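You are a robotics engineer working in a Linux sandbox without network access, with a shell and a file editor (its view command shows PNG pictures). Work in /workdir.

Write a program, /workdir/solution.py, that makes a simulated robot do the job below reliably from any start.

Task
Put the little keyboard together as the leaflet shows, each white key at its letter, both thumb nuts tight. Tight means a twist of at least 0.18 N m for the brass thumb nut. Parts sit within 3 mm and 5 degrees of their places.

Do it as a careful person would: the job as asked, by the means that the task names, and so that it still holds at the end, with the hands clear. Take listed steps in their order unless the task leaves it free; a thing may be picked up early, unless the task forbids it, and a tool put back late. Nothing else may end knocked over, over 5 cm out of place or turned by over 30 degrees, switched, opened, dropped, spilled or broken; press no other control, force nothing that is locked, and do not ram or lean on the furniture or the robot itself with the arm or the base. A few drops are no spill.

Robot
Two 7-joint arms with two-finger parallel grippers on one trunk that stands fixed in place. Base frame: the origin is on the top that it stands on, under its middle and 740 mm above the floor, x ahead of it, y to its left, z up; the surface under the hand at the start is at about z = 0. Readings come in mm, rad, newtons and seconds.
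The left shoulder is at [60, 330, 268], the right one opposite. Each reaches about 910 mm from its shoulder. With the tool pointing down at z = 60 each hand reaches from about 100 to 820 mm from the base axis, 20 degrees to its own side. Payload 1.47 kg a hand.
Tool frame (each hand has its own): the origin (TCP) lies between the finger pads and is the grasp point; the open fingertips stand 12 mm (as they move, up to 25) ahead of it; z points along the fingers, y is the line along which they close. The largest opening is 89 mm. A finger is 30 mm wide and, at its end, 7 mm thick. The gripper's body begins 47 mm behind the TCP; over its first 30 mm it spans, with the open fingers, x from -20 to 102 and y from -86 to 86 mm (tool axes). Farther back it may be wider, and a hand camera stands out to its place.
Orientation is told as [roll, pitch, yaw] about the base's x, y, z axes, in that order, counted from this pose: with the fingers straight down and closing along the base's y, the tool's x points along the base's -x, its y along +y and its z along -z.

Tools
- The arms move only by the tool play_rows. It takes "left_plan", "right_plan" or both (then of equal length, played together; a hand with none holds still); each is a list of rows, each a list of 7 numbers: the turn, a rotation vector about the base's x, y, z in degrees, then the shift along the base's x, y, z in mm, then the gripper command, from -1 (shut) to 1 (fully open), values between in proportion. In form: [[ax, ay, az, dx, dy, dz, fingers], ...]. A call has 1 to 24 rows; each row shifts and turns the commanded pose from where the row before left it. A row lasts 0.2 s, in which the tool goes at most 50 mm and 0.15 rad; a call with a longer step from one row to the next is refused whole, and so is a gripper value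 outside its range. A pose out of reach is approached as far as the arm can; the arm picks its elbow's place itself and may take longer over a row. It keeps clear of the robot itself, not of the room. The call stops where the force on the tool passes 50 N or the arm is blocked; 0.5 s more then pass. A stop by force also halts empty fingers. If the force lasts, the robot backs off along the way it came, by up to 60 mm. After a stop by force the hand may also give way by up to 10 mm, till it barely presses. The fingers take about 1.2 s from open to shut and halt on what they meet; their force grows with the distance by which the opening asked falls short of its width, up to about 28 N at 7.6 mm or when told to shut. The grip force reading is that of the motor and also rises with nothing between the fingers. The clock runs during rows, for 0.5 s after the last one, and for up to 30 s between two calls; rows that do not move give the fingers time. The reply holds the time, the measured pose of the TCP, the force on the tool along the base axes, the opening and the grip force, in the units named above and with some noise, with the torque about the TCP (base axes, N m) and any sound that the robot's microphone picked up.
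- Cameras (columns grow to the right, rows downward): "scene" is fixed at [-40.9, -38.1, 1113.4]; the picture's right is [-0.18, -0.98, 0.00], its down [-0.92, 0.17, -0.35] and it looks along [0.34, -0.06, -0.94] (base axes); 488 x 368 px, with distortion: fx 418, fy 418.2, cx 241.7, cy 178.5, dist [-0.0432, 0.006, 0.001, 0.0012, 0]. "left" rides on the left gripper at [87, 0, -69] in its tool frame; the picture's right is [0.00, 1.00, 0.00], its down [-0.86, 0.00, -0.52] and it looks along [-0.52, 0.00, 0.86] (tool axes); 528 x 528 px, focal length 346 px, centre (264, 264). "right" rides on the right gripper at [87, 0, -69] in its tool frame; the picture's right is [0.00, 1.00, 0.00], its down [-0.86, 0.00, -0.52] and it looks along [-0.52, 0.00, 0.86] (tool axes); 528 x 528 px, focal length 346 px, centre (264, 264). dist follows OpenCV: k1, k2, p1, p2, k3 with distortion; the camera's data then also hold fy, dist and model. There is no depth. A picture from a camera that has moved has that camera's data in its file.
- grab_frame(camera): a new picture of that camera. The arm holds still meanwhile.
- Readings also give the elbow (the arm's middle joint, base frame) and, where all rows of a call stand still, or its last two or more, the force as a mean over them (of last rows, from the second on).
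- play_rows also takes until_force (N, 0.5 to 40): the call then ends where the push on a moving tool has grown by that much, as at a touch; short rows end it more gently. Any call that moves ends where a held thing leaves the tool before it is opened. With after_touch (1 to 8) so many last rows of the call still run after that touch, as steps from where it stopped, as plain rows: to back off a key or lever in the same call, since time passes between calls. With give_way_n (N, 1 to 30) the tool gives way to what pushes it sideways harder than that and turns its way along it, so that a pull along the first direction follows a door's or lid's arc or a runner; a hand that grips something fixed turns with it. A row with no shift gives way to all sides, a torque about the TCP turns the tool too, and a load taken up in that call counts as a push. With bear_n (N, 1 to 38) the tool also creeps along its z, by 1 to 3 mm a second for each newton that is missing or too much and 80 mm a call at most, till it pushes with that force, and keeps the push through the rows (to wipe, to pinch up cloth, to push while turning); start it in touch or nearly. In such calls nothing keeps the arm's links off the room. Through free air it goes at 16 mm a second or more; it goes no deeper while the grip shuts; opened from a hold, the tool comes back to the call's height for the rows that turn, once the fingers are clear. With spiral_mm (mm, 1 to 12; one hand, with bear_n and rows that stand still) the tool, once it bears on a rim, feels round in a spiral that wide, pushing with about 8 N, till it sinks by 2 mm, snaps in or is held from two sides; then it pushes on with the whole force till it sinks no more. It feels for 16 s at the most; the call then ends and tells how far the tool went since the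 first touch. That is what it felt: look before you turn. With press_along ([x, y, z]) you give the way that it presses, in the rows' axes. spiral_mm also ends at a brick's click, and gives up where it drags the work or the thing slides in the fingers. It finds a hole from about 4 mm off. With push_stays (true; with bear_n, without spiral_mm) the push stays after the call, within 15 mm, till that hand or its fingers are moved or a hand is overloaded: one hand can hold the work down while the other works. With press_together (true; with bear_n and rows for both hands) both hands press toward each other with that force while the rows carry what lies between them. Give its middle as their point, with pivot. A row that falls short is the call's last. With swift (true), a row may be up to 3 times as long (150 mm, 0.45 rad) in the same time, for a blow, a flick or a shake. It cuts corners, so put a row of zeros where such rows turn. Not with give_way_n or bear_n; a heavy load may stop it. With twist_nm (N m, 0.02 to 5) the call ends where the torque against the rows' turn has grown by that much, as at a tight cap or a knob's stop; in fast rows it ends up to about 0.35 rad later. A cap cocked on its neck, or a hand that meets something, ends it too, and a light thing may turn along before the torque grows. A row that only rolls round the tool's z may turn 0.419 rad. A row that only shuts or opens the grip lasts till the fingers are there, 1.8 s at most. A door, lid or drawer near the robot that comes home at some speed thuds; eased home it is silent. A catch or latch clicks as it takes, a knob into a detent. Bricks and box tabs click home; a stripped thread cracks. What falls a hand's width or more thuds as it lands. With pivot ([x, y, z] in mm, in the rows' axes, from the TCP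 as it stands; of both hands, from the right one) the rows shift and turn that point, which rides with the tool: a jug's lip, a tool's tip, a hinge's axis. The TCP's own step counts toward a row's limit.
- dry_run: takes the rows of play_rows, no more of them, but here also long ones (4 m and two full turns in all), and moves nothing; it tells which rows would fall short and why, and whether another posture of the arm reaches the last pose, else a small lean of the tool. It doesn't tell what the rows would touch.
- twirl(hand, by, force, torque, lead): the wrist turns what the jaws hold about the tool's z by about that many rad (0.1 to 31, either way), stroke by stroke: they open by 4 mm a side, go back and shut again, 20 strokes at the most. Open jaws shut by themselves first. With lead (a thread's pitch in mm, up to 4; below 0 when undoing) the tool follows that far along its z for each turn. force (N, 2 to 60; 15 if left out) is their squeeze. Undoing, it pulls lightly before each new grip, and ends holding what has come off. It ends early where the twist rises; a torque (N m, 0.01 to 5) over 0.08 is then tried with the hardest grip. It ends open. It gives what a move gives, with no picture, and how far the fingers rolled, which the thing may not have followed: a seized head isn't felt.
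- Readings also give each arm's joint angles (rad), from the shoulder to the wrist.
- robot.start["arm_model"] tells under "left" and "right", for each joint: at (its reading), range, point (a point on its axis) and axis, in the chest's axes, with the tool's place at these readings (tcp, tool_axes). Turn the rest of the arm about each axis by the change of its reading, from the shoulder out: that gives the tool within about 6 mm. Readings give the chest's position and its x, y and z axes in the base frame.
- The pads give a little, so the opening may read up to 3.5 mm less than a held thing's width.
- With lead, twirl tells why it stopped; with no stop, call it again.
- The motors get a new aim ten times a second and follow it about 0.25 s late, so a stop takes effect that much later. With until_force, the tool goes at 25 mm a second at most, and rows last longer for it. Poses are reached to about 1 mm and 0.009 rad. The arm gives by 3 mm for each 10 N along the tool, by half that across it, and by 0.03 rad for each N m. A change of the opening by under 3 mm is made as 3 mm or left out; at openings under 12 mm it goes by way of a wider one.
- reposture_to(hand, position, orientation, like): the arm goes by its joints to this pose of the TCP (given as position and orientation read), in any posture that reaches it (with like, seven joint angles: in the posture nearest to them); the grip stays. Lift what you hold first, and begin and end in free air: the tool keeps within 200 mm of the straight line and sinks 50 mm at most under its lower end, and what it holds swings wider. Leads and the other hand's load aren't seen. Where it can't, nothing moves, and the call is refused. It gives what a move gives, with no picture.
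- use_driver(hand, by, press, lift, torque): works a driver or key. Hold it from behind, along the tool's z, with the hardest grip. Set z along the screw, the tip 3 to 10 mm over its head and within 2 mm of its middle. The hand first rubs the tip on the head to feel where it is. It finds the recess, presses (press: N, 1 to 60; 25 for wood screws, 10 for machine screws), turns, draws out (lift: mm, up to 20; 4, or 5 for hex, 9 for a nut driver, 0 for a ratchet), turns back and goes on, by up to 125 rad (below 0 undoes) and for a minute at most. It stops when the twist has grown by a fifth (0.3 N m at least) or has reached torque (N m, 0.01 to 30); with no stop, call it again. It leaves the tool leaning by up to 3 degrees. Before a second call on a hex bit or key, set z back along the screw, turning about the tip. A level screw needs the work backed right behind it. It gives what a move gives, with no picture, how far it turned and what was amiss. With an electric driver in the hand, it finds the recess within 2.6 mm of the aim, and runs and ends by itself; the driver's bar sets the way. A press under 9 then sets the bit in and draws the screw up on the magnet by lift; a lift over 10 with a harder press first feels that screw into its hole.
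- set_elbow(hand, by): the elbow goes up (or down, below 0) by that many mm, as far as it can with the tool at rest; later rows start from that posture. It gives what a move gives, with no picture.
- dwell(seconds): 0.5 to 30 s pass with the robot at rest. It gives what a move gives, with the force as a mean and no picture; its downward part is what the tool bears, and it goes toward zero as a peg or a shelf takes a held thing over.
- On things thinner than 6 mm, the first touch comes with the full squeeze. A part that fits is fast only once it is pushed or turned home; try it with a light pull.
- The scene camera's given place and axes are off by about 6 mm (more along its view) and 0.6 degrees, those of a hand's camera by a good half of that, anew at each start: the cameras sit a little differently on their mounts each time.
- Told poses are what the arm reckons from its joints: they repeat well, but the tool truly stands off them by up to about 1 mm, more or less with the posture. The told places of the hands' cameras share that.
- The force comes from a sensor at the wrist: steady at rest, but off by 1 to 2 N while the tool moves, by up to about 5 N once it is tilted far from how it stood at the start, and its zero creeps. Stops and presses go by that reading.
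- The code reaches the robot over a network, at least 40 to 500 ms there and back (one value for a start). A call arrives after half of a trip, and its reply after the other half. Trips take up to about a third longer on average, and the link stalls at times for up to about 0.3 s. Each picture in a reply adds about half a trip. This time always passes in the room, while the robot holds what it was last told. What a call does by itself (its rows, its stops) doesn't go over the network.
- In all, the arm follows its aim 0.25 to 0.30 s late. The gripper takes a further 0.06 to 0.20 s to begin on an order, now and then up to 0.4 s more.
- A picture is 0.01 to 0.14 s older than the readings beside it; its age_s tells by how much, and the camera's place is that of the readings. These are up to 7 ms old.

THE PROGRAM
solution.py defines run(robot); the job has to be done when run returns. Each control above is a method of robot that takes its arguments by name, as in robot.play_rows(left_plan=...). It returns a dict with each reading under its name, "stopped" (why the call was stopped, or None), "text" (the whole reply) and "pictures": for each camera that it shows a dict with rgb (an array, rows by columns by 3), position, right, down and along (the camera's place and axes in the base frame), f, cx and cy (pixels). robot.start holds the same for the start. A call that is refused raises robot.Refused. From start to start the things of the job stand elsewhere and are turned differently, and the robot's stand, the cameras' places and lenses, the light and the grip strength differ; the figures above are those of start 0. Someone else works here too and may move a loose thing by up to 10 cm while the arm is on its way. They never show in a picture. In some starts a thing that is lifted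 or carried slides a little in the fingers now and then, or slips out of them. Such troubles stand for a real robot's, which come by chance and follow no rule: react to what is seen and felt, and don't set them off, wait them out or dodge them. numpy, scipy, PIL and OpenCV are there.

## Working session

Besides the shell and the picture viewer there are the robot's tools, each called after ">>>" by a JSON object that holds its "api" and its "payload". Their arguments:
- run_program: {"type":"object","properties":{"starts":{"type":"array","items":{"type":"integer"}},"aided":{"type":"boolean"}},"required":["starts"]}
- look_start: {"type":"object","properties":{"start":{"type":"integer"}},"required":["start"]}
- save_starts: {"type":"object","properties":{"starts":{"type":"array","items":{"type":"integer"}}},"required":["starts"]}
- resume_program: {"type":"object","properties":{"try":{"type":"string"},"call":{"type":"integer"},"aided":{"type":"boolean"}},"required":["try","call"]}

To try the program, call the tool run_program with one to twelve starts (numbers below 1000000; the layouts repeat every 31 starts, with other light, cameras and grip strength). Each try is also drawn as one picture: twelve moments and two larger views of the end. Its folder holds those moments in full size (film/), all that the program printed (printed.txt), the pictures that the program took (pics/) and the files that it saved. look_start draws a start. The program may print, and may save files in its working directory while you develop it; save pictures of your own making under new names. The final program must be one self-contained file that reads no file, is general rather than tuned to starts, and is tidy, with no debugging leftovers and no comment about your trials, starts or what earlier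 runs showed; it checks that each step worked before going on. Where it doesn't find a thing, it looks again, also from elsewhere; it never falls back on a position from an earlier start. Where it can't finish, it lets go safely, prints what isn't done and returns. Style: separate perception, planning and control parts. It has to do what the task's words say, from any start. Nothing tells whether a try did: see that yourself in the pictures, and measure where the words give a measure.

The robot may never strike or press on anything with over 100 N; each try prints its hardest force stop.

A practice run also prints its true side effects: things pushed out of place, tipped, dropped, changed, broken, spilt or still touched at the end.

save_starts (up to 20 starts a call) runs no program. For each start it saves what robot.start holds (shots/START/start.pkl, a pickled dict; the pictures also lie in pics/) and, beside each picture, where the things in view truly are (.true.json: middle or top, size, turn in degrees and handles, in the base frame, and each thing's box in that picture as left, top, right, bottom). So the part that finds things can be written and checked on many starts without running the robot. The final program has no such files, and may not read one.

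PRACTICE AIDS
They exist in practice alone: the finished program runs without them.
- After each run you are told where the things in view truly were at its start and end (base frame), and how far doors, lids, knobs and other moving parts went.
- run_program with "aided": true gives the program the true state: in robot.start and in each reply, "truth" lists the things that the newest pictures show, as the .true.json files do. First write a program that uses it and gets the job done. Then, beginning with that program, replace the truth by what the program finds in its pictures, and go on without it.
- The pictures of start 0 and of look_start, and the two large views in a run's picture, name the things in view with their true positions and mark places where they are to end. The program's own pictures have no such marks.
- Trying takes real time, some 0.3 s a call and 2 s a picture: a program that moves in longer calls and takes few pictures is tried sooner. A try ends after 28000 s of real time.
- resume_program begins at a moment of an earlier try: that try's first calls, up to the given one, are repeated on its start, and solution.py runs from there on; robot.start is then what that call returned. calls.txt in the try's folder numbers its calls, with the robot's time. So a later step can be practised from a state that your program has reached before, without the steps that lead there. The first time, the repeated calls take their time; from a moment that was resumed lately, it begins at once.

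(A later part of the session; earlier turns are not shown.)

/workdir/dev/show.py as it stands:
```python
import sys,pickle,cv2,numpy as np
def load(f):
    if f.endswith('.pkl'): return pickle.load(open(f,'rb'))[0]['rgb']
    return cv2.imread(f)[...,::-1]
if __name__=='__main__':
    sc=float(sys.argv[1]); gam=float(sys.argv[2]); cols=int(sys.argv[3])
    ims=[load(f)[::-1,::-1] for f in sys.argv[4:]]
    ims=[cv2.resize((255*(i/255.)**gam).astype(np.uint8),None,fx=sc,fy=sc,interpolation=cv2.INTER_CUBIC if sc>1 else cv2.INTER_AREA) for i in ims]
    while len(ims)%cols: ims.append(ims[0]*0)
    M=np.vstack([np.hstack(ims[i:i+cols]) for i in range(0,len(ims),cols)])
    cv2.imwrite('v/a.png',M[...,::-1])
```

```bash
cd /workdir; ls runs/016_start230/pics/*.png | tail -45 | xargs -n1 basename | tr '\n' ' '; sed -n 330,400p runs/016_start230/calls.txt | tr '\n' ';'; sed -n 1,5p runs/016_start230/calls.txt; cat runs/016_start230/pics/498_right.json
```

```text
338_right.png 344_right.png 346_right.png 349_right.png 354_right.png 357_right.png 359_right.png 363_right.png 369_right.png 371_right.png 374_right.png 380_right.png 382_right.png 384_right.png 388_right.png 394_right.png 396_right.png 401_right.png 407_left.png 409_left.png 413_left.png 420_left.png 422_left.png 426_left.png 432_left.png 434_left.png 436_left.png 438_left.png 443_right.png 445_right.png 447_right.png 450_left.png 452_left.png 454_left.png 456_left.png 460_left.png 467_left.png 469_left.png 473_left.png 479_left.png 481_left.png 485_left.png 492_right.png 494_right.png 498_right.png 330 495.9 s reposture_to;331 496.0 s grab_frame;332 498.1 s play_rows;333 498.2 s grab_frame;334 499.2 s play_rows;335 502.6 s play_rows;336 502.7 s grab_frame;337 504.0 s play_rows;338 505.1 s play_rows;339 506.1 s play_rows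;340 508.1 s play_rows;341 508.2 s grab_frame;342 510.7 s reposture_to;343 510.8 s grab_frame;344 512.7 s reposture_to;345 512.8 s grab_frame;346 515.8 s reposture_to;347 518.6 s play_rows;348 519.6 s play_rows;349 519.7 s grab_frame;350 522.4 s play_rows;351 523.4 s play_rows;352 524.4 s play_rows;353 526.2 s reposture_to;354 528.2 s play_rows;355 528.3 s grab_frame;356 530.2 s reposture_to;357 530.3 s grab_frame;358 533.9 s reposture_to;359 535.9 s play_rows;360 536.9 s play_rows;361 537.0 s grab_frame;362 539.7 s play_rows;363 540.8 s play_rows;364 541.8 s play_rows;365 544.0 s reposture_to;366 546.9 s reposture_to;367 547.0 s grab_frame;368 548.1 s reposture_to;369 548.2 s grab_frame;370 551.0 s reposture_to;371 553.0 s play_rows;372 554.0 s play_rows;373 554.1 s grab_frame;374 556.5 s play_rows;375 557.5 s play_rows;376 558.5 s play_rows;377 560.1 s reposture_to;378 562.2 s play_rows;379 562.2 s grab_frame;380 563.4 s reposture_to;381 563.5 s grab_frame;382 566.2 s reposture_to;383 568.3 s play_rows;384 569.3 s play_rows;385 569.4 s grab_frame;386 572.1 s play_rows;387 573.0 s play_rows;388 574.0 s play_rows;389 576.1 s reposture_to;390 578.2 s play_rows;391 578.3 s grab_frame;392 580.6 s reposture_to;393 580.7 s grab_frame;394 583.2 s reposture_to;395 583.3 s grab_frame;396 584.9 s reposture_to;397 585.0 s grab_frame;398 587.4 s reposture_to;399 590.4 s reposture_to;400 592.4 s play_rows;1 4.0 s reposture_to
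2 7.5 s reposture_to
3 9.7 s reposture_to
4 9.8 s grab_frame
5 11.4 s reposture_to
{"position": [600.6, -41.5, 158.4], "right": [-0.0068, -0.9999, -0.0181], "down": [-0.8597, -0.0034, 0.5108], "along": [-0.5107, 0.019, -0.8595], "f": 345.7, "cx": 264.0, "cy": 264.0, "age_s": 0.043}
```

```bash
cd /workdir; P=runs/016_start230/pics; python3 dev/show.py 1 0.8 3 $P/357_right.png $P/359_right.png $P/363_right.png $P/374_right.png $P/413_left.png $P/498_right.png; for n in 349_right 363_right 374_right 388_right 401_right 413_left 426_left 460_left 473_left 485_left 498_right; do cat $P/$n.json | cut -c1-170; echo; done
```

```text
{"position": [545.3, 120.4, 144.7], "right": [-0.0029, -0.9999, 0.0192], "down": [-0.8611, 0.0123, 0.5082], "along": [-0.5083, -0.015, -0.861], "f": 345.7, "cx": 264.0, "

{"position": [567.3, -151.7, 157.2], "right": [0.0204, -0.9994, 0.0266], "down": [-0.8542, -0.0037, 0.5198], "along": [-0.5194, -0.0333, -0.8539], "f": 345.7, "cx": 264.0

{"position": [545.7, 91.9, 143.3], "right": [-0.0017, -1.0, -0.0006], "down": [-0.8566, 0.0012, 0.5161], "along": [-0.5161, 0.0013, -0.8566], "f": 345.7, "cx": 264.0, "cy

{"position": [591.0, -40.0, 158.1], "right": [-0.0069, -0.9998, -0.015], "down": [-0.8606, -0.0017, 0.5092], "along": [-0.5092, 0.0164, -0.8605], "f": 345.7, "cx": 264.0,

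{"position": [591.6, -38.0, 159.4], "right": [-0.0012, -1.0, 0.0012], "down": [-0.8619, 0.0016, 0.5071], "along": [-0.5071, -0.0005, -0.8619], "f": 345.7, "cx": 264.0, "c

{"position": [612.1, -38.1, 157.9], "right": [-0.008, -1.0, -0.0019], "down": [-0.8606, 0.006, 0.5092], "along": [-0.5093, 0.0058, -0.8606], "f": 345.7, "cx": 264.0, "cy"

{"position": [591.1, -38.9, 158.2], "right": [-0.012, -0.9999, -0.0012], "down": [-0.8619, 0.0097, 0.5071], "along": [-0.507, 0.007, -0.8619], "f": 345.7, "cx": 264.0, "c

{"position": [591.3, -38.8, 157.7], "right": [-0.0067, -0.9999, -0.0064], "down": [-0.8594, 0.0025, 0.5113], "along": [-0.5113, 0.009, -0.8594], "f": 345.7, "cx": 264.0, 

{"position": [600.5, -39.0, 159.1], "right": [-0.0077, -0.9999, -0.0082], "down": [-0.8642, 0.0026, 0.5031], "along": [-0.5031, 0.0111, -0.8641], "f": 345.7, "cx": 264.0,

{"position": [601.3, -38.0, 158.6], "right": [-0.0057, -1.0, 0.0001], "down": [-0.8626, 0.0049, 0.5058], "along": [-0.5058, 0.0028, -0.8627], "f": 345.7, "cx": 264.0, "cy

{"position": [600.6, -41.5, 158.4], "right": [-0.0068, -0.9999, -0.0181], "down": [-0.8597, -0.0034, 0.5108], "along": [-0.5107, 0.019, -0.8595], "f": 345.7, "cx": 264.0,
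```

View /workdir/v/a.png

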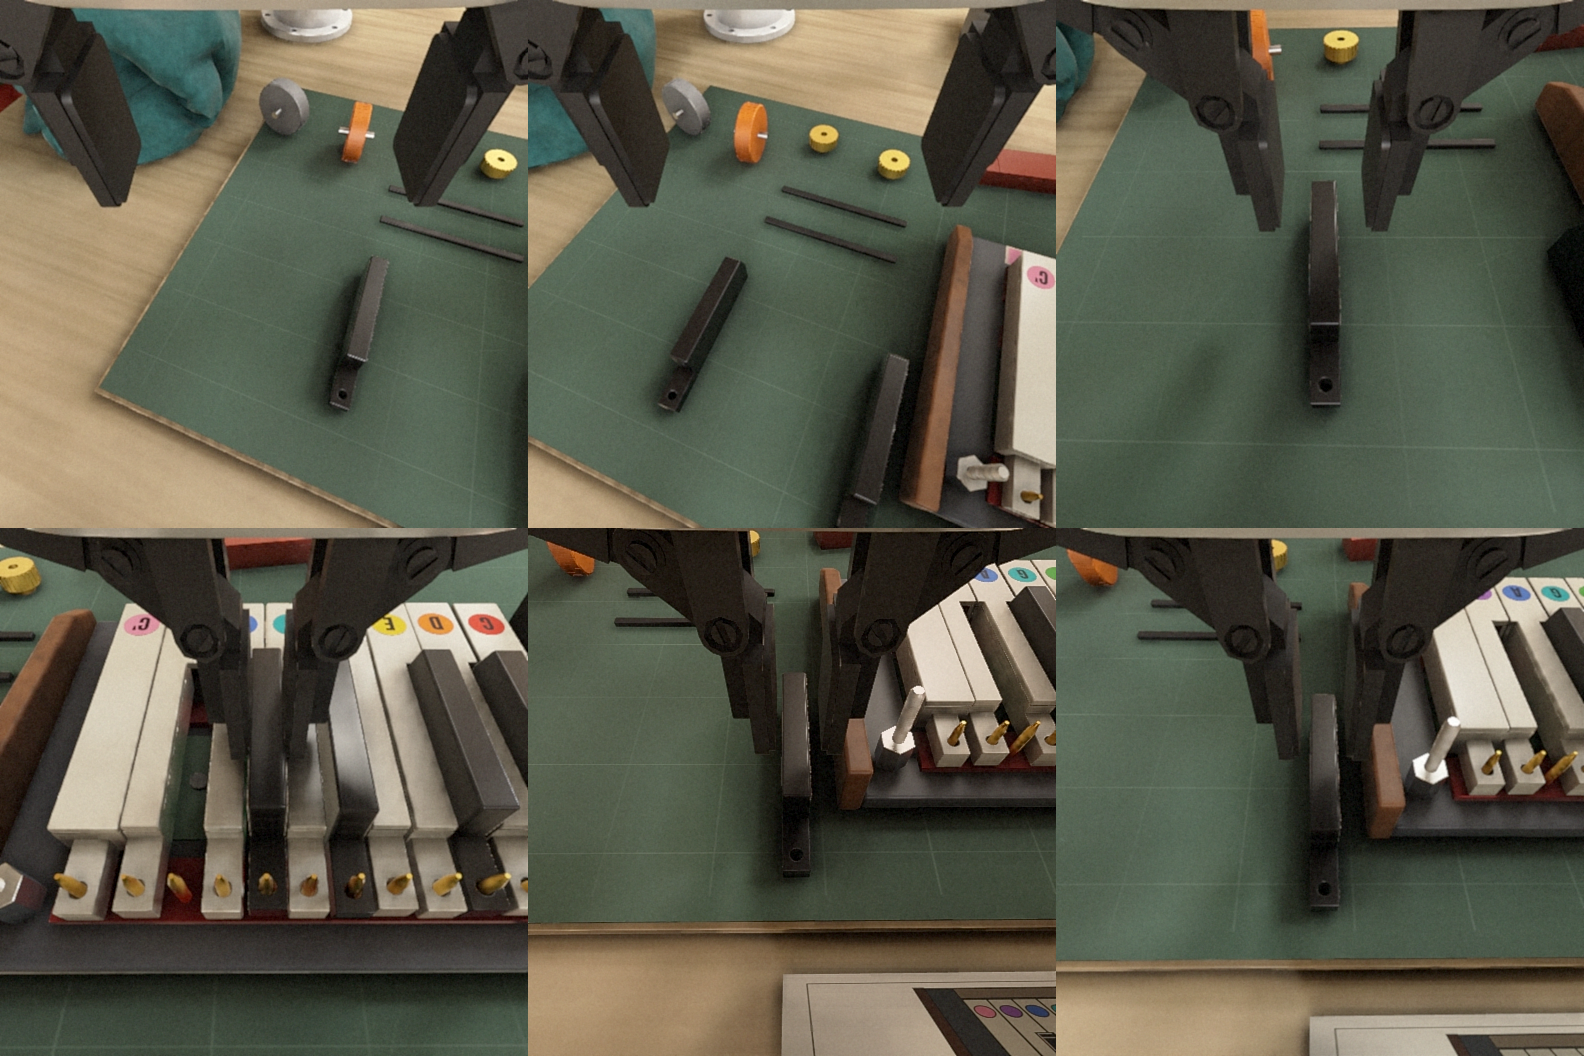

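```bash
cd /workdir; P=runs/016_start247/pics; ls $P/*.png | xargs -n1 basename | sed -n '150,260p' | tr '\n' ' '; sed -n 440,500p runs/016_start247/calls.txt | tr '\n' ';'
```

```text
548_right.png 550_right.png 553_left.png 555_left.png 558_right.png 560_right.png 562_right.png 564_right.png 567_right.png 569_right.png 571_right.png 573_right.png 575_right.png 579_right.png 585_right.png 587_right.png 590_right.png 602_right.png 604_right.png 606_right.png 608_right.png 610_right.png 613_right.png 615_right.png 617_right.png 619_right.png 621_right.png 623_right.png 626_left.png 628_left.png 631_right.png 633_right.png 635_right.png 637_right.png 639_right.png 641_right.png 643_right.png 645_right.png 647_right.png 649_right.png 651_right.png 653_right.png 655_right.png 440 658.6 s play_rows;441 658.7 s grab_frame;442 659.7 s play_rows;443 664.1 s play_rows;444 664.2 s grab_frame;445 665.5 s play_rows;446 666.5 s play_rows;447 667.4 s play_rows;448 669.4 s play_rows;449 669.5 s grab_frame;450 671.4 s reposture_to;451 671.4 s grab_frame;452 673.3 s reposture_to;453 673.3 s grab_frame;454 676.1 s reposture_to;455 676.2 s grab_frame;456 677.6 s reposture_to;457 677.7 s grab_frame;458 682.7 s reposture_to;459 684.4 s play_rows;460 685.4 s play_rows;461 685.5 s grab_frame;462 687.8 s play_rows;463 689.5 s play_rows;464 690.7 s play_rows;465 692.1 s play_rows;466 694.3 s reposture_to;467 694.4 s grab_frame;468 695.4 s play_rows;469 695.4 s grab_frame;470 696.4 s play_rows;471 700.3 s play_rows;472 700.4 s grab_frame;473 702.1 s play_rows;474 703.1 s play_rows;475 704.2 s play_rows;476 706.0 s play_rows;477 706.1 s grab_frame;478 709.0 s reposture_to;479 709.1 s grab_frame;480 711.3 s reposture_to;481 711.4 s grab_frame;482 713.0 s reposture_to;483 714.9 s play_rows;484 716.1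 s play_rows;485 716.2 s grab_frame;486 718.7 s play_rows;487 720.4 s play_rows;488 721.6 s play_rows;489 722.8 s play_rows;490 724.6 s reposture_to;491 725.8 s play_rows;492 727.6 s reposture_to;493 730.7 s play_rows;494 730.8 s grab_frame;495 732.8 s reposture_to;496 732.9 s grab_frame;497 737.2 s reposture_to;498 737.3 s grab_frame;499 739.2 s reposture_to;500 739.3 s grab_frame;
```

View /workdir/runs/016_start247/film.png

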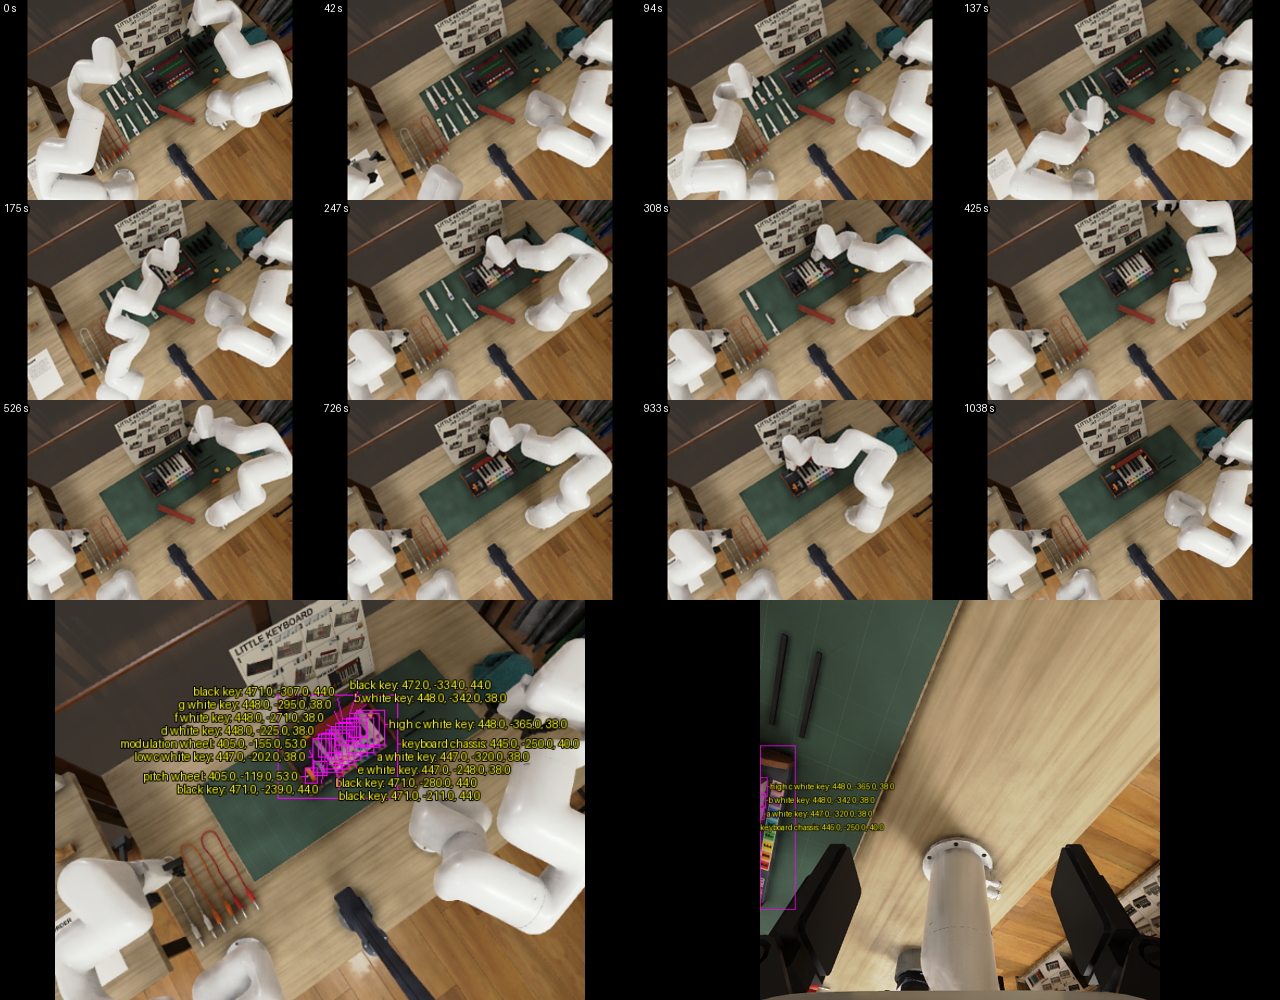

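```bash
cd /workdir; P=runs/016_start247/pics; ls $P/*.png | xargs -n1 basename | sed -n '140,150p' | tr '\n' ' '; python3 dev/show.py 1.5 0.7 2 $P/649_right.png $P/651_right.png $P/569_right.png $P/585_right.png
```

```text
514_right.png 517_right.png 522_right.png 524_right.png 526_right.png 530_right.png 540_right.png 542_right.png 544_right.png 546_right.png 548_right.png 
```

View /workdir/v/a.png

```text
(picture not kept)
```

```bash
cd /workdir; for s in 234 236; do echo == $s; cat runs/016_start$s/printed.txt; tail -48 runs/016_start$s/calls.txt | tr '\n' ';'; echo; done; for s in 217 219 220 223 224 228 233 235; do echo == $s; cat runs/016_start$s/printed.txt; grep twirl runs/016_start$s/calls.txt | tr '\n' ';'; done
```

```text
== 234
white key B: the fingers did not get it
thumb nut 2: it did not get tight
The keyboard is put together.
492 843.4 s play_rows;493 845.2 s play_rows;494 845.2 s grab_frame;495 847.8 s reposture_to;496 847.9 s grab_frame;497 849.4 s reposture_to;498 849.5 s grab_frame;499 850.9 s reposture_to;500 852.7 s play_rows;501 853.9 s play_rows;502 853.9 s grab_frame;503 856.2 s play_rows;504 857.8 s play_rows;505 859.0 s play_rows;506 860.3 s play_rows;507 862.0 s reposture_to;508 862.0 s grab_frame;509 863.3 s play_rows;510 863.3 s grab_frame;511 864.2 s play_rows;512 865.8 s play_rows;513 883.4 s play_rows;514 883.4 s grab_frame;515 885.2 s play_rows;516 886.4 s play_rows;517 887.2 s play_rows;518 888.2 s play_rows;519 889.2 s reposture_to;520 891.1 s play_rows;521 891.2 s grab_frame;522 893.1 s reposture_to;523 893.1 s grab_frame;524 897.0 s play_rows;525 897.9 s reposture_to;526 900.2 s play_rows;527 964.0 s twirl;528 1025.5 s twirl;529 1059.9 s twirl;530 1060.9 s play_rows;531 1061.8 s play_rows;532 1063.6 s play_rows;533 1063.6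 s grab_frame;534 1066.9 s reposture_to;535 1067.0 s grab_frame;536 1069.0 s reposture_to;537 1069.0 s grab_frame;538 1071.0 s reposture_to;539 1074.1 s reposture_to;
== 236
thumb nut 2: it did not get tight
The keyboard is put together.
485 892.5 s grab_frame;486 896.5 s reposture_to;487 898.3 s reposture_to;488 898.5 s grab_frame;489 900.0 s reposture_to;490 900.1 s grab_frame;491 901.8 s reposture_to;492 903.6 s play_rows;493 904.9 s play_rows;494 905.1 s grab_frame;495 907.8 s play_rows;496 909.5 s play_rows;497 910.8 s play_rows;498 912.2 s play_rows;499 915.0 s reposture_to;500 915.2 s grab_frame;501 916.3 s play_rows;502 916.5 s grab_frame;503 917.6 s play_rows;504 919.0 s play_rows;505 936.8 s play_rows;506 937.0 s grab_frame;507 938.8 s play_rows;508 940.1 s play_rows;509 941.3 s play_rows;510 942.4 s play_rows;511 943.8 s reposture_to;512 945.7 s play_rows;513 945.9 s grab_frame;514 947.9 s reposture_to;515 948.1 s grab_frame;516 950.5 s play_rows;517 951.6 s reposture_to;518 954.0 s play_rows;519 1019.8 s twirl;520 1081.3 s twirl;521 1114.8 s twirl;522 1115.9 s play_rows;523 1117.0 s play_rows;524 1118.9 s play_rows;525 1119.2 s grab_frame;526 1121.9 s reposture_to;527 1124.2 s reposture_to;528 1124.4 s grab_frame;529 1126.2 s reposture_to;530 1126.4 s grab_frame;531 1130.4 s reposture_to;532 1131.3 s reposture_to;
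== 217
The keyboard is put together.
467 802.3 s twirl;468 863.6 s twirl;469 897.3 s twirl;496 995.3 s twirl;497 1056.6 s twirl;498 1091.6 s twirl;== 219
white key G: it is no longer where it was
The keyboard is put together.
554 868.6 s twirl;555 931.1 s twirl;556 957.1 s twirl;583 1055.8 s twirl;584 1118.7 s twirl;585 1144.1 s twirl;== 220
white key B: it is no longer where it was
The keyboard is put together.
481 763.7 s twirl;482 826.6 s twirl;483 860.6 s twirl;530 986.7 s twirl;531 1048.3 s twirl;532 1083.0 s twirl;== 223
The keyboard is put together.
514 819.2 s twirl;515 881.2 s twirl;516 906.3 s twirl;545 1008.6 s twirl;546 1070.7 s twirl;547 1104.6 s twirl;== 224
pitch wheel: it is no longer where it was
The keyboard is put together.
492 762.4 s twirl;493 825.2 s twirl;494 850.6 s twirl;523 948.4 s twirl;524 1011.8 s twirl;525 1068.4 s twirl;== 228
The keyboard is put together.
518 816.1 s twirl;519 878.3 s twirl;520 913.5 s twirl;547 1011.1 s twirl;548 1073.4 s twirl;549 1099.0 s twirl;== 233
thumb nut 1: it left the fingers
The keyboard is put together.
500 889.3 s twirl;501 951.8 s twirl;502 985.6 s twirl;529 1086.5 s twirl;530 1148.7 s twirl;531 1182.5 s twirl;== 235
white key E: it is no longer where it was
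hinge cover: it does not go into its seat
The keyboard is put together.
631 936.8 s twirl;632 999.0 s twirl;633 1024.1 s twirl;660 1121.4 s twirl;661 1182.5 s twirl;662 1216.7 s twirl;
```

```bash
cd /workdir; cat src/10_geometry.py | sed -n 1,330p
```

```text
"""Puts the little keyboard together as its leaflet shows.

Lengths are in mm, angles in rad. A pose is a 4 x 4 matrix in the base frame.
The file has five parts: geometry, the kit's shapes, perception, planning and
control, followed by the job that ties them together.
"""
import collections
import functools
import itertools

import cv2
import numpy as np
from scipy.spatial import ConvexHull
from scipy.spatial.transform import Rotation

# =============================================================================
# Geometry
# =============================================================================

X, Y, Z = np.eye(3)


def unit(v):
    v = np.asarray(v, float)
    return v / np.maximum(np.linalg.norm(v, axis=-1, keepdims=True), 1e-12)


def pose(position=(0, 0, 0), axes=None):
    m = np.eye(4)
    m[:3, 3] = position
    if axes is not None:
        m[:3, :3] = axes
    return m


def shift(x=0.0, y=0.0, z=0.0):
    return pose((x, y, z))


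def turn(vector):
    return pose(axes=cv2.Rodrigues(np.asarray(vector, float))[0])


def turn_vector(m):
    return Rotation.from_matrix(m[:3, :3]).as_rotvec()


def inverse(m):
    return pose(-m[:3, :3].T @ m[:3, 3], m[:3, :3].T)


def apply(m, points):
    return np.asarray(points, float) @ m[:3, :3].T + m[:3, 3]


def nudged(m, step):
    """The pose shifted by step[:3] and turned about its own origin by step[3:]."""
    return pose(m[:3, 3] + step[:3], turn(step[3:])[:3, :3] @ m[:3, :3])


def difference(a, b):
    """The step that nudges pose b onto pose a."""
    return np.r_[a[:3, 3] - b[:3, 3], turn_vector(a[:3, :3] @ b[:3, :3].T)]


def heading(v):
    return float(np.arctan2(v[1], v[0]))


def wrap(angle):
    return (angle + np.pi) % (2 * np.pi) - np.pi


def angle_between(a, b):
    return float(np.arccos(np.clip(unit(a) @ unit(b), -1, 1)))


def levelled(m, centre):
    """The pose tipped about a point of its own until its steepest axis is plumb."""
    steepest = np.abs(m[2, :3]).argmax()
    up = m[:3, steepest] * np.sign(m[2, steepest])
    return nudged(m @ pose(centre), np.r_[0, 0, 0, unit(np.cross(up, Z)) * angle_between(up, Z)]) @ pose(-centre)


class Solid:
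    """A convex body, given by its corners."""

    def __init__(self, corners, paint=None):
        hull = ConvexHull(np.array(corners, float))
        self.corners, self.paint = hull.points[hull.vertices], paint
        planes = []
        for plane in hull.equations:
            if not planes or np.abs(np.array(planes) - plane).max(1).min() > 1e-4:
                planes.append(plane)
        self.planes = np.array(planes)

    def edges(self):
        """Yields each edge's ends, and for its two faces the normal and the span."""
        on = np.abs(self.corners @ self.planes[:, :3].T + self.planes[:, 3]) < 1e-3
        shared = on.T.astype(int) @ on
        for pair in np.argwhere(np.triu(shared, 1) == 2):
            a, b = self.corners[on[:, pair].all(1)]
            along = unit(b - a)
            spans = []
            for face in pair:
                across = self.corners[on[:, face]] - a
                across -= np.outer(across @ along, along)
                spans.append(across[np.argmax((across ** 2).sum(1))])
            yield a, b, self.planes[pair, :3], np.array(spans)


def box(xs, ys, zs, paint=None):
    return Solid(list(itertools.product(xs, ys, zs)), paint)


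def prism(xs, profile, paint=None):
    """A profile of (y, z) points drawn out along x."""
    return Solid([(x, y, z) for x in xs for y, z in profile], paint)


def circle(centre, radius, axis=2, count=16):
    angles = np.arange(count) * 2 * np.pi / count
    ring = radius * np.c_[np.cos(angles), np.sin(angles), np.zeros(count)]
    return np.roll(ring, axis + 1, 1) + centre


def cylinder(centre, radius, length, axis=2, count=16, paint=None):
    ring, half = circle(centre, radius, axis, count), np.eye(3)[axis] * length / 2
    return Solid(np.r_[ring - half, ring + half], paint)


def rectangle(xs, ys, z):
    return np.array([(xs[i], ys[j], z) for i, j in ((0, 0), (1, 0), (1, 1), (0, 1))], float)


class Body:
    """A union of solids that can be asked for distances and lines of sight."""

    def __init__(self, solids):
        self.solids = solids
        self.corners = np.vstack([s.corners for s in solids])
        self.planes = np.vstack([s.planes for s in solids])
        self.firsts = np.cumsum([0] + [len(s.planes) for s in solids[:-1]])
        self.low, self.high = self.corners.min(0), self.corners.max(0)
        self.middle = (self.low + self.high) / 2

    def distance(self, points):
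        """A lower bound of each point's distance; below zero inside."""
        heights = points @ self.planes[:, :3].T + self.planes[:, 3]
        return np.maximum.reduceat(heights, self.firsts, 1).min(1)

    def leaves(self, points, rays):
        """At what share of its length each ray last leaves the body; 0 where it misses."""
        rays = rays + 1e-9
        slabs = np.sort([(self.low - points) / rays, (self.high - points) / rays], 0)
        near = np.maximum(slabs[0].max(1), 0) < np.minimum(slabs[1].min(1), 1)
        shares = np.zeros(len(points))
        if near.any():
            start = points[near] @ self.planes[:, :3].T + self.planes[:, 3] + 0.15
            rate = rays[near] @ self.planes[:, :3].T + 1e-12
            cross = -start / rate
            enter = np.maximum.reduceat(np.where(rate < 0, cross, 0), self.firsts, 1).clip(0, None)
            leave = np.minimum.reduceat(np.where(rate > 0, cross, 1), self.firsts, 1).clip(None, 1)
            shares[near] = np.where(enter < leave, leave, 0).max(1)
        return shares


class Shape(Body):
    """A body with points sampled along its edges and along outlines marked on it.

    Seams between solids of one paint are left out, and so are "rounded" solids.
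    """

    def __init__(self, solids, marks=(), spacing=2.5):
        super().__init__(solids)
        self.marks = marks
        lines = [(*edge, s.paint, False) for s in solids for edge in s.edges()]
        for outline, normal in marks:
            for a, b in zip(outline, np.roll(outline, 1, 0)):
                across = 5 * unit(np.cross(normal, b - a))
                lines.append((a, b, np.array([normal, normal]), np.array([across, -across]), None, True))
        rows = []
        for a, b, normals, spans, paint, marked in lines:
            count = max(1, round(np.linalg.norm(b - a) / spacing))
            rows += [(a + (b - a) * (k + 0.5) / count, unit(b - a), normals, spans, paint, marked)
                     for k in range(count)]
        points, tangents, normals, spans, paints, marked = (np.array(c) for c in zip(*rows))
        keep = paints != "rounded"
        for paint in {s.paint for s in solids}:
            alike = Body([s for s in solids if s.paint == paint])
            own = (paints == paint) & ~marked
            for side in (0, 1):
                beside = points[own] + 0.1 * (normals[own, side] + unit(spans[own, side]))
                keep[own] &= alike.distance(beside) > 0
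        self.points, self.tangents = points[keep], tangents[keep]
        self.normals, self.spans, self.marked = normals[keep], spans[keep], marked[keep]
        self.sharp = self.marked | ((self.normals[:, 0] * self.normals[:, 1]).sum(1) < 0.6)


def joined(placed, spacing):
    """One shape made of several (shape, pose) pairs."""
    return Shape([Solid(apply(where, s.corners), s.paint) for shape, where in placed for s in shape.solids],
                 [(apply(where, line), where[:3, :3] @ normal)
                  for shape, where in placed for line, normal in shape.marks], spacing)


def gap(first, second, horizon=30.0):
    """The distance between two lists of (shape, pose) pairs, as far as it is below a horizon."""
    least = horizon
    for pair in itertools.product(first, second):
        for (body, place), (other, where) in (pair, pair[::-1]):
            points = apply(inverse(place) @ where, np.r_[other.corners, other.points])
            points = points[((points > body.low - least) & (points < body.high + least)).all(1)]
            if len(points):
                least = min(least, body.distance(points).min())
    return least
```

```bash
cd /workdir; for s in 234 236; do ls runs/016_start$s/pics/*.png | tail -12 | xargs -n1 basename | tr '\n' ' '; echo; done; A=($(ls runs/016_start234/pics/*.png | tail -8)); B=($(ls runs/016_start236/pics/*.png | tail -8)); python3 dev/show.py 1 0.7 3 ${A[1]} ${A[2]} ${A[3]} ${B[1]} ${B[2]} ${B[3]}; for f in ${A[0]} ${A[1]} ${A[2]} ${B[0]} ${B[1]} ${B[2]}; do cut -c1-170 ${f%.png}.json; done
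```

```text
541_right.png 543_right.png 545_right.png 550_right.png 556_right.png 558_right.png 562_right.png 569_right.png 571_right.png 584_right.png 586_right.png 588_right.png 
534_left.png 537_right.png 539_right.png 543_right.png 550_right.png 552_right.png 556_right.png 563_right.png 565_right.png 577_right.png 580_left.png 582_left.png 
{"position": [589.5, -146.7, 200.9], "right": [0.5041, -0.8636, -0.0033], "down": [-0.7393, -0.4334, 0.5154], "along": [-0.4466, -0.2573, -0.857], "f": 345.7, "cx": 264.0
{"position": [591.6, -145.5, 179.0], "right": [0.5012, -0.8653, 0.0056], "down": [-0.7358, -0.4228, 0.5291], "along": [-0.4554, -0.2693, -0.8486], "f": 345.7, "cx": 264.0
{"position": [590.5, -147.3, 164.0], "right": [0.5019, -0.865, -0.0002], "down": [-0.7406, -0.43, 0.5164], "along": [-0.4467, -0.259, -0.8564], "f": 345.7, "cx": 264.0, "
{"position": [591.5, 50.8, 199.9], "right": [0.4995, -0.8664, -0.0025], "down": [-0.7395, -0.4278, 0.5198], "along": [-0.4515, -0.2577, -0.8543], "f": 345.7, "cx": 264.0,
{"position": [587.2, 50.1, 176.9], "right": [0.4993, -0.8665, -0.0025], "down": [-0.7394, -0.4275, 0.5202], "along": [-0.4519, -0.2578, -0.854], "f": 345.7, "cx": 264.0, 
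{"position": [587.2, 50.2, 162.6], "right": [0.5086, -0.861, -0.0096], "down": [-0.7377, -0.4414, 0.511], "along": [-0.4441, -0.2528, -0.8596], "f": 345.7, "cx": 264.0, "
```

View /workdir/v/a.png

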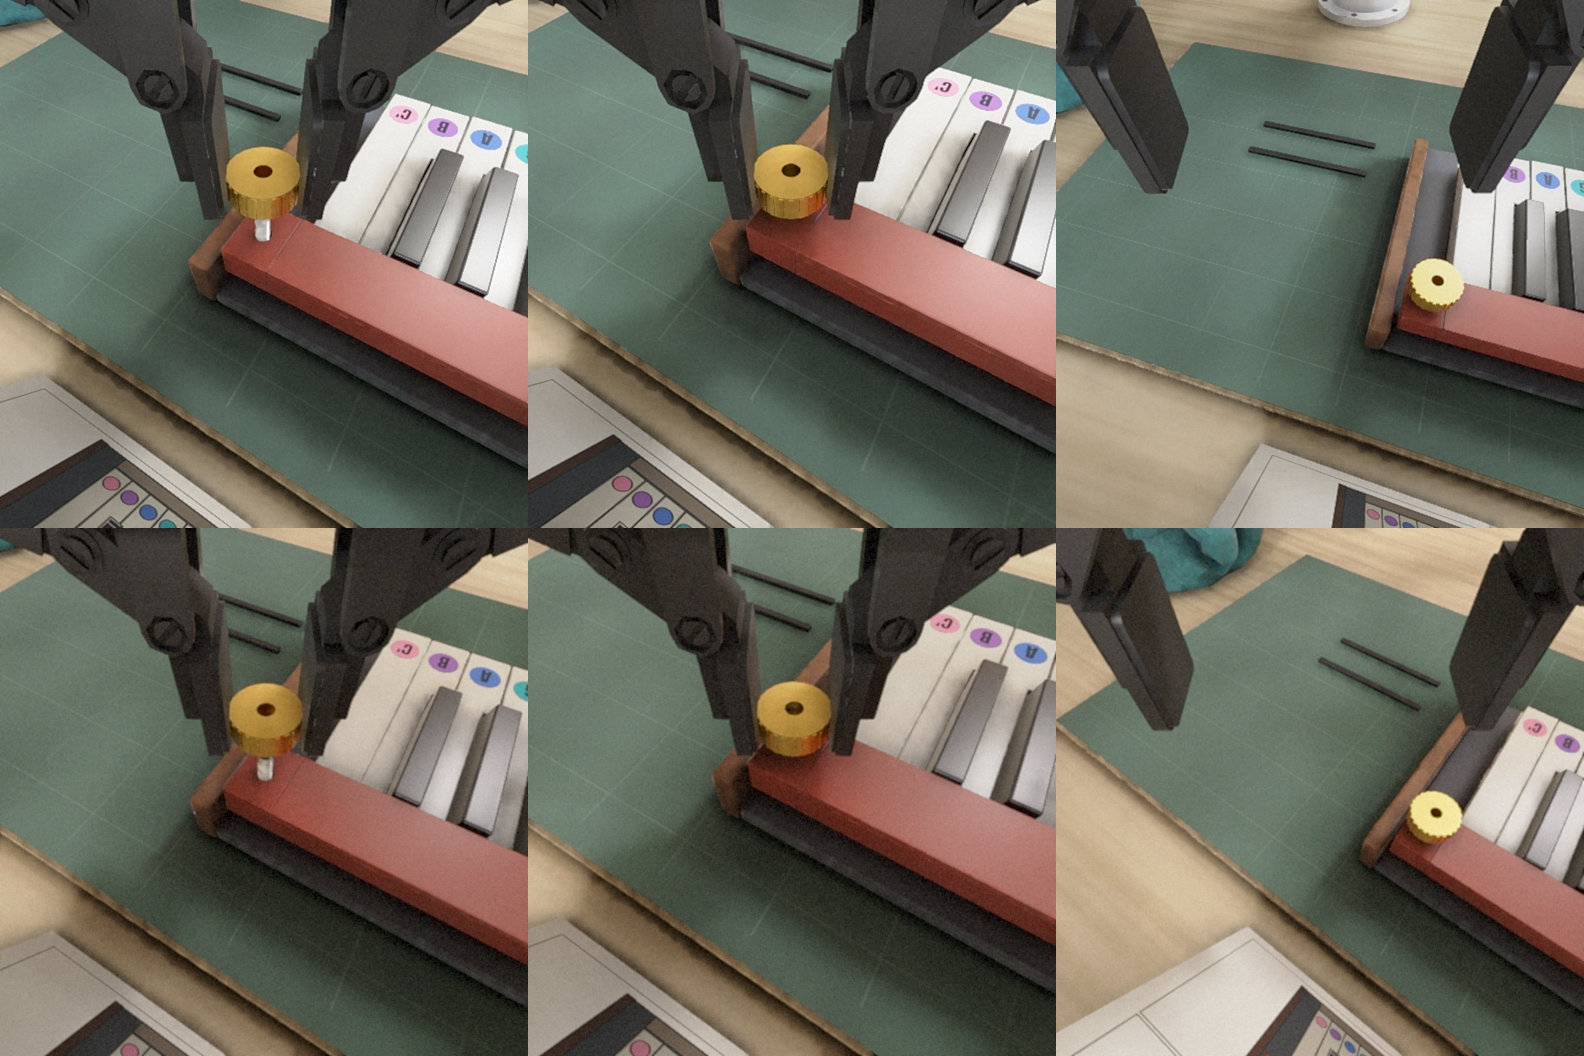

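```bash
cd /workdir; cat dev/hook.py dev/drop.py dev/build_drop.sh dev/build.sh; cat dev/off.py; grep -h -A6 "^[0-9 .]*spiral\|spiral" runs/01[345]*/notes.txt | cut -c1-220 | head -50
```

```text
# ---- development only ----
import pickle as _pickle, time as _time, traceback as _tb
_LOG, _NOTES, _PIC, _LINES, _print = [], [], [0], [], print
def print(text):
    _LINES.append(text)
def note(kind, name, value, where=None, part=None, extra=None):
    _NOTES.append((kind, name, value, where, extra, _PIC[0], len(_LOG)))
    s = "" if where is None else "%s yaw %.1f tilt %.1f" % ((apply(where, part.shape.middle) if part else where[:3, 3]).round(1).tolist(), np.degrees(heading(where[:3, 0])), np.degrees(np.arccos(np.clip(where[2, 2], -1, 1))))
    if extra is not None: s += " d %s %s" % (extra[:3].round(1).tolist(), (extra[3:] * 1000).round().astype(int).tolist())
    print("  #%d p%d %s %s %.2f %s" % (len(_LOG), _PIC[0], kind, name, value, s))
def skip(part):
    return SKIP(part)
class _Recorder:
    def __init__(self, robot):
        self._robot, self.start, self.Refused = robot, robot.start, robot.Refused
    def __getattr__(self, control):
        def call(**arguments):
            try:
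                reply = getattr(self._robot, control)(**arguments)
            except self.Refused as e:
                _LOG.append((control, arguments, str(e))); raise
            kept = dict(reply)
            kept["pictures"] = {k: {**p, "rgb": cv2.imencode(".png", np.asarray(p["rgb"], np.uint8))[1]} for k, p in (reply.get("pictures") or {}).items()}
            _PIC[0] += len(kept["pictures"]); _LOG.append((control, arguments, kept))
            if reply["stopped"]: print("  #%d stopped: %s" % (len(_LOG), reply["stopped"][:70]))
            return reply
        return call
_run = run
def run(robot):
    t = _time.time(), _time.process_time()
    try:
        _run(_Recorder(robot))
    except Exception:
        print("Traceback " + _tb.format_exc()[-850:])
    _pickle.dump(({k: v for k, v in robot.start.items() if k != "pictures"}, _LOG, _NOTES), open("log.pkl", "wb"))
    open("notes.txt", "w").write("\n".join(_LINES) + "\n")
    _print("\n".join(l[:900 if "Traceback" in l else 110] for l in dict.fromkeys(_LINES) if not l.startswith("  #")))
    _print("calls %d pics %d real %.0f cpu %.0f" % (len(_LOG), _PIC[0], _time.time() - t[0], _time.process_time() - t[1]))

# ---- development only: let go of parts on purpose, to practise finding them again ----
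DROPS = {}
_reposture, _mount, _init = Arm.reposture, Job.mount, Job.__init__
def _dropping(self, target):
    if self.hold and self.hold.part.name in DROPS:
        share, k = DROPS.pop(self.hold.part.name), self.kinematics
        _reposture(self, lifted(k.from_polar(k.polar(self.aim) * (1 - share) + k.polar(target) * share), self.hold))
        hold, self.hold = self.hold, None
        note("DROP", hold.part.name, share, self.tool @ hold.pose, hold.part)
        self.set_opening(hold.width + 20); self.set_opening(0); self.hold = hold
        self.check()
    _reposture(self, target)
def _going_on(self, part):
    try:
        _mount(self, part)
    except Setback as s:
        print("GAVE UP %s" % part.name); FAILED.append(part)
        if len(FAILED) > 1: raise
def _seeded(self, robot):
    _init(self, robot)
    rng = np.random.default_rng(int(abs(sum(robot.start["left_position"]) * 10 + sum(robot.start["right_position"]) * 1000)))
    names = [p.name for p in self.bench.parts]
    DROPS.update(PLAN_DROPS(rng, names)); print("drops %s" % {k[-7:]: round(v, 1) for k, v in DROPS.items()})
FAILED = []
ATTEMPTS = 6
Arm.reposture, Job.mount, Job.__init__ = _dropping, _going_on, _seeded
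#!/bin/bash
cd /workdir; dev/build.sh dev 'part.name=="thumb nut 2"'; cat dev/drop.py >> solution.py
cat >> solution.py <<'F'
def PLAN_DROPS(rng, names):
    chosen = [names[rng.integers(0, 13)], names[rng.integers(13, 15)], names[15], names[16]]
    return {n: float(rng.uniform(0.05, 0.9)) for n in chosen}
ATTEMPTS = 8
F
#!/bin/bash
# build.sh final | build.sh dev 'skip-expression'
cd /workdir
if [ "$1" = final ]; then cat src/*.py | grep -v '#DEV$' > solution.py
else (cat src/*.py dev/hook.py; echo "SKIP = lambda part: ${2:-False}") > solution.py; fi
python3 -c "import ast;ast.parse(open('solution.py').read())" && wc -l solution.py
import os; os.environ['OPENBLAS_NUM_THREADS']='1'
import pickle,glob,sys,time
for _f in sorted(glob.glob('/workdir/src/*.py')): exec(compile(open(_f).read(),_f,'exec'))
note=lambda *a:None
np.set_printoptions(suppress=True,linewidth=200)
def load(f):
    o,truth,start=pickle.load(open(f,'rb')); cams={h:Camera() for h in('left','right')}; V=[]
    cf=f.replace('data.pkl','cal.pkl'); ch=None
    if os.path.exists(cf):
        ch,m=pickle.load(open(cf,'rb'))
        for h in m: cams[h].mount=m[h]
    for d in o:
        v=View(d['pic'],cams[d['hand']],d['tool'],d['opening']); v.tag=d['tag']; v.hand=d['hand']; v.truth=d['truth']; V.append(v)
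    return V,cams,ch,truth,start
def overlay(v,items,sc=1.5,gam=.7,mask=True,around=None):
    im=cv2.resize((255*(v.image/255.)**gam).astype(np.uint8),None,fx=sc,fy=sc,interpolation=cv2.INTER_CUBIC)
    if mask: cv2.drawContours(im,cv2.findContours(cv2.resize(1-v.clear,None,fx=sc,fy=sc),0,1)[0],-1,(255,0,255),1)
    for sh,T in items:
        for p in Outline(v,sh,T).pixels: cv2.circle(im,tuple(np.round(((p+.5)*sc-.5)*4).astype(int).tolist()),3,(0,255,255),-1,cv2.LINE_AA,2)
    if around is not None:
        c=(v.project(around[0])+.5)*sc-.5; im=cv2.getRectSubPix(im,(around[1],around[1]),tuple(map(float,c)))
    return np.ascontiguousarray(im[...,::-1])
def sheet(ims,cols,f='v/a.png'):
    ims=list(ims)
    while len(ims)%cols: ims.append(ims[0]*0)
    cv2.imwrite(f,np.vstack([np.hstack(ims[i:i+cols]) for i in range(0,len(ims),cols)]))
class Run:
    """Views of a logged run; V[n] is picture number n (as in 'pN' of notes.txt)."""
    def __init__(s,d):
        d=glob.glob('/workdir/runs/*'+str(d))[-1]; s.dir=d
        s.start,s.log,s.notes=pickle.load(open(d+'/log.pkl','rb')); s.cams={h:Camera() for h in('left','right')}; s.pics=[None]; last=s.start; s.cache={}
        for n in s.notes:
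            if n[0]=='calibrate': s.cams[n[1]].mount=nudged(np.eye(4),n[4]); s.chassis=n[3]; s.ncal=n[5]
        k=int(d.split('start')[-1]); C=pickle.load(open('/workdir/dev/cal2.pkl','rb'))
        if '/011_' in d:
            s.chassis=C[k][0]
            for h in s.cams: s.cams[h].mount=C[k][1][h]
        for c,a,r in s.log:
            if isinstance(r,str): continue
            if 'left_position' in r: last=r
            for h,p in r['pictures'].items(): s.pics.append((h,p,last))
        if hasattr(s,'ncal'):
            for h in s.cams: learn_colours(s.cams[h],[s[n] for n in range(1,s.ncal+1) if s.pics[n][0]==h],s.chassis)
    def __getitem__(s,n):
        if n not in s.cache:
            h,p,l=s.pics[n]; T=pose(l[h+'_position'],Rotation.from_euler('xyz',l[h+'_orientation']).as_matrix()@np.diag([-1,1,-1.]))
            v=s.cache[n]=View({**p,'rgb':cv2.imdecode(p['rgb'],-1)},s.cams[h],T,l[h+'_opening']); v.hand=h; v.n=n
        return s.cache[n]
    def at(s,n,kind): return [x for x in s.notes if x[5]==n and x[0]==kind]
    def show(s,n,sc=1.,gam=.7,chassis=False,**k):
        P={p.name:p for p in KIT}
        it=[(P[x[1]].shape,x[3]) for x in s.notes if x[5]==n and x[0] in('inhand','still','search','sits') and x[3] is not None]
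        if chassis: it.append((CHASSIS,(s.at(n,'chassis') or [[0,0,0,s.chassis]])[0][3]))
        return overlay(s[n],it,sc,gam,**k)
KIT=kit(); PART={p.name:p for p in KIT}
def _bench(R,n):
    """Bench and planner as they stood after picture n."""
    b=Bench(); b.chassis=R.chassis; b.board=find_board([R[m] for m in range(1,R.ncal+1) if R[m].eye[2]>380]); P={p.name:p for p in b.parts}
    for x in R.notes:
        if x[5]>n: break
        if x[0] in('search','still'): P[x[1]].pose=P[x[1]].last_seen=x[3] if x[2]>.5 else None
        if x[0]=='sits' and x[2]>.5: P[x[1]].seated=P[x[1]].seat; P[x[1]].pose=None
    for p in b.parts:
        if p.seated is not None: q=p
    if any(p.seated is not None for p in b.parts): b.set_seated(q,q.seat)
    b.by=P
    return b,Planner(b,[Kinematics(R.start,h) for h in('left','right')])
Run.bench=_bench
  #532 p155 spiral t: 881.5
left_position: [320.1, 330.1, 279.5]
left_orientation: [-0.002, 0.0, 3.14]
left_contact_force: [0.0, -1.1, 0.0]
left_mean force: [-0.06, -1.07, 0.0]
left_torque: [0.15, -0.01, -0.01]
left_opening: 88.8
--
  #466 p141 spiral t: 650.4
left_position: [303.7, 419.7, 279.9]
left_orientation: [0.0, 0.0, -2.787]
left_contact_force: [-0.6, -0.1, -0.2]
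left_mean force: [-0.42, 0.0, -0.27]
left_torque: [0.02, -0.09, 0.01]
left_opening: 88.5
--
  #514 p149 spiral t: 854.2
left_position: [515.0, 222.3, 91.2]
left_orientation: [-0.002, -0.108, -3.14]
left_contact_force: [0.9, 0.6, 0.2]
left_mean force: [0.02, 0.77, 4.69]
left_torque: [-0.11, -0.03, 0.0]
left_opening: 25.3
--
  #544 p156 spiral t: 1046.5
left_position: [513.5, 8.8, 91.9]
left_orientation: [-0.006, -0.002, 2.613]
left_contact_force: [-0.3, 0.4, 0.0]
left_mean force: [-2.06, 1.71, 4.04]
left_torque: [-0.05, -0.08, -0.05]
left_opening: 25.9
--
  #677 p201 spiral t: 1302.8
left_position: [314.2, 387.9, 279.9]
left_orientation: [-0.002, 0.002, -2.92]
left_contact_force: [0.4, -0.9, 0.8]
left_mean force: [0.35, -0.86, 0.76]
left_torque: [0.13, 0.07, 0.01]
left_opening: 88.8
--
  #462 p143 spiral t: 709.6
left_position: [313.2, 388.4, 280.0]
left_orientation: [-0.002, 0.002, -2.917]
left_contact_force: [-0.3, 0.3, -0.8]
left_mean force: [-0.36, 0.5, -0.75]
left_torque: [-0.04, -0.05, 0.0]
left_opening: 88.4
--
  #498 p148 spiral t: 695.9
left_position: [514.8, 273.1, 92.8]
```

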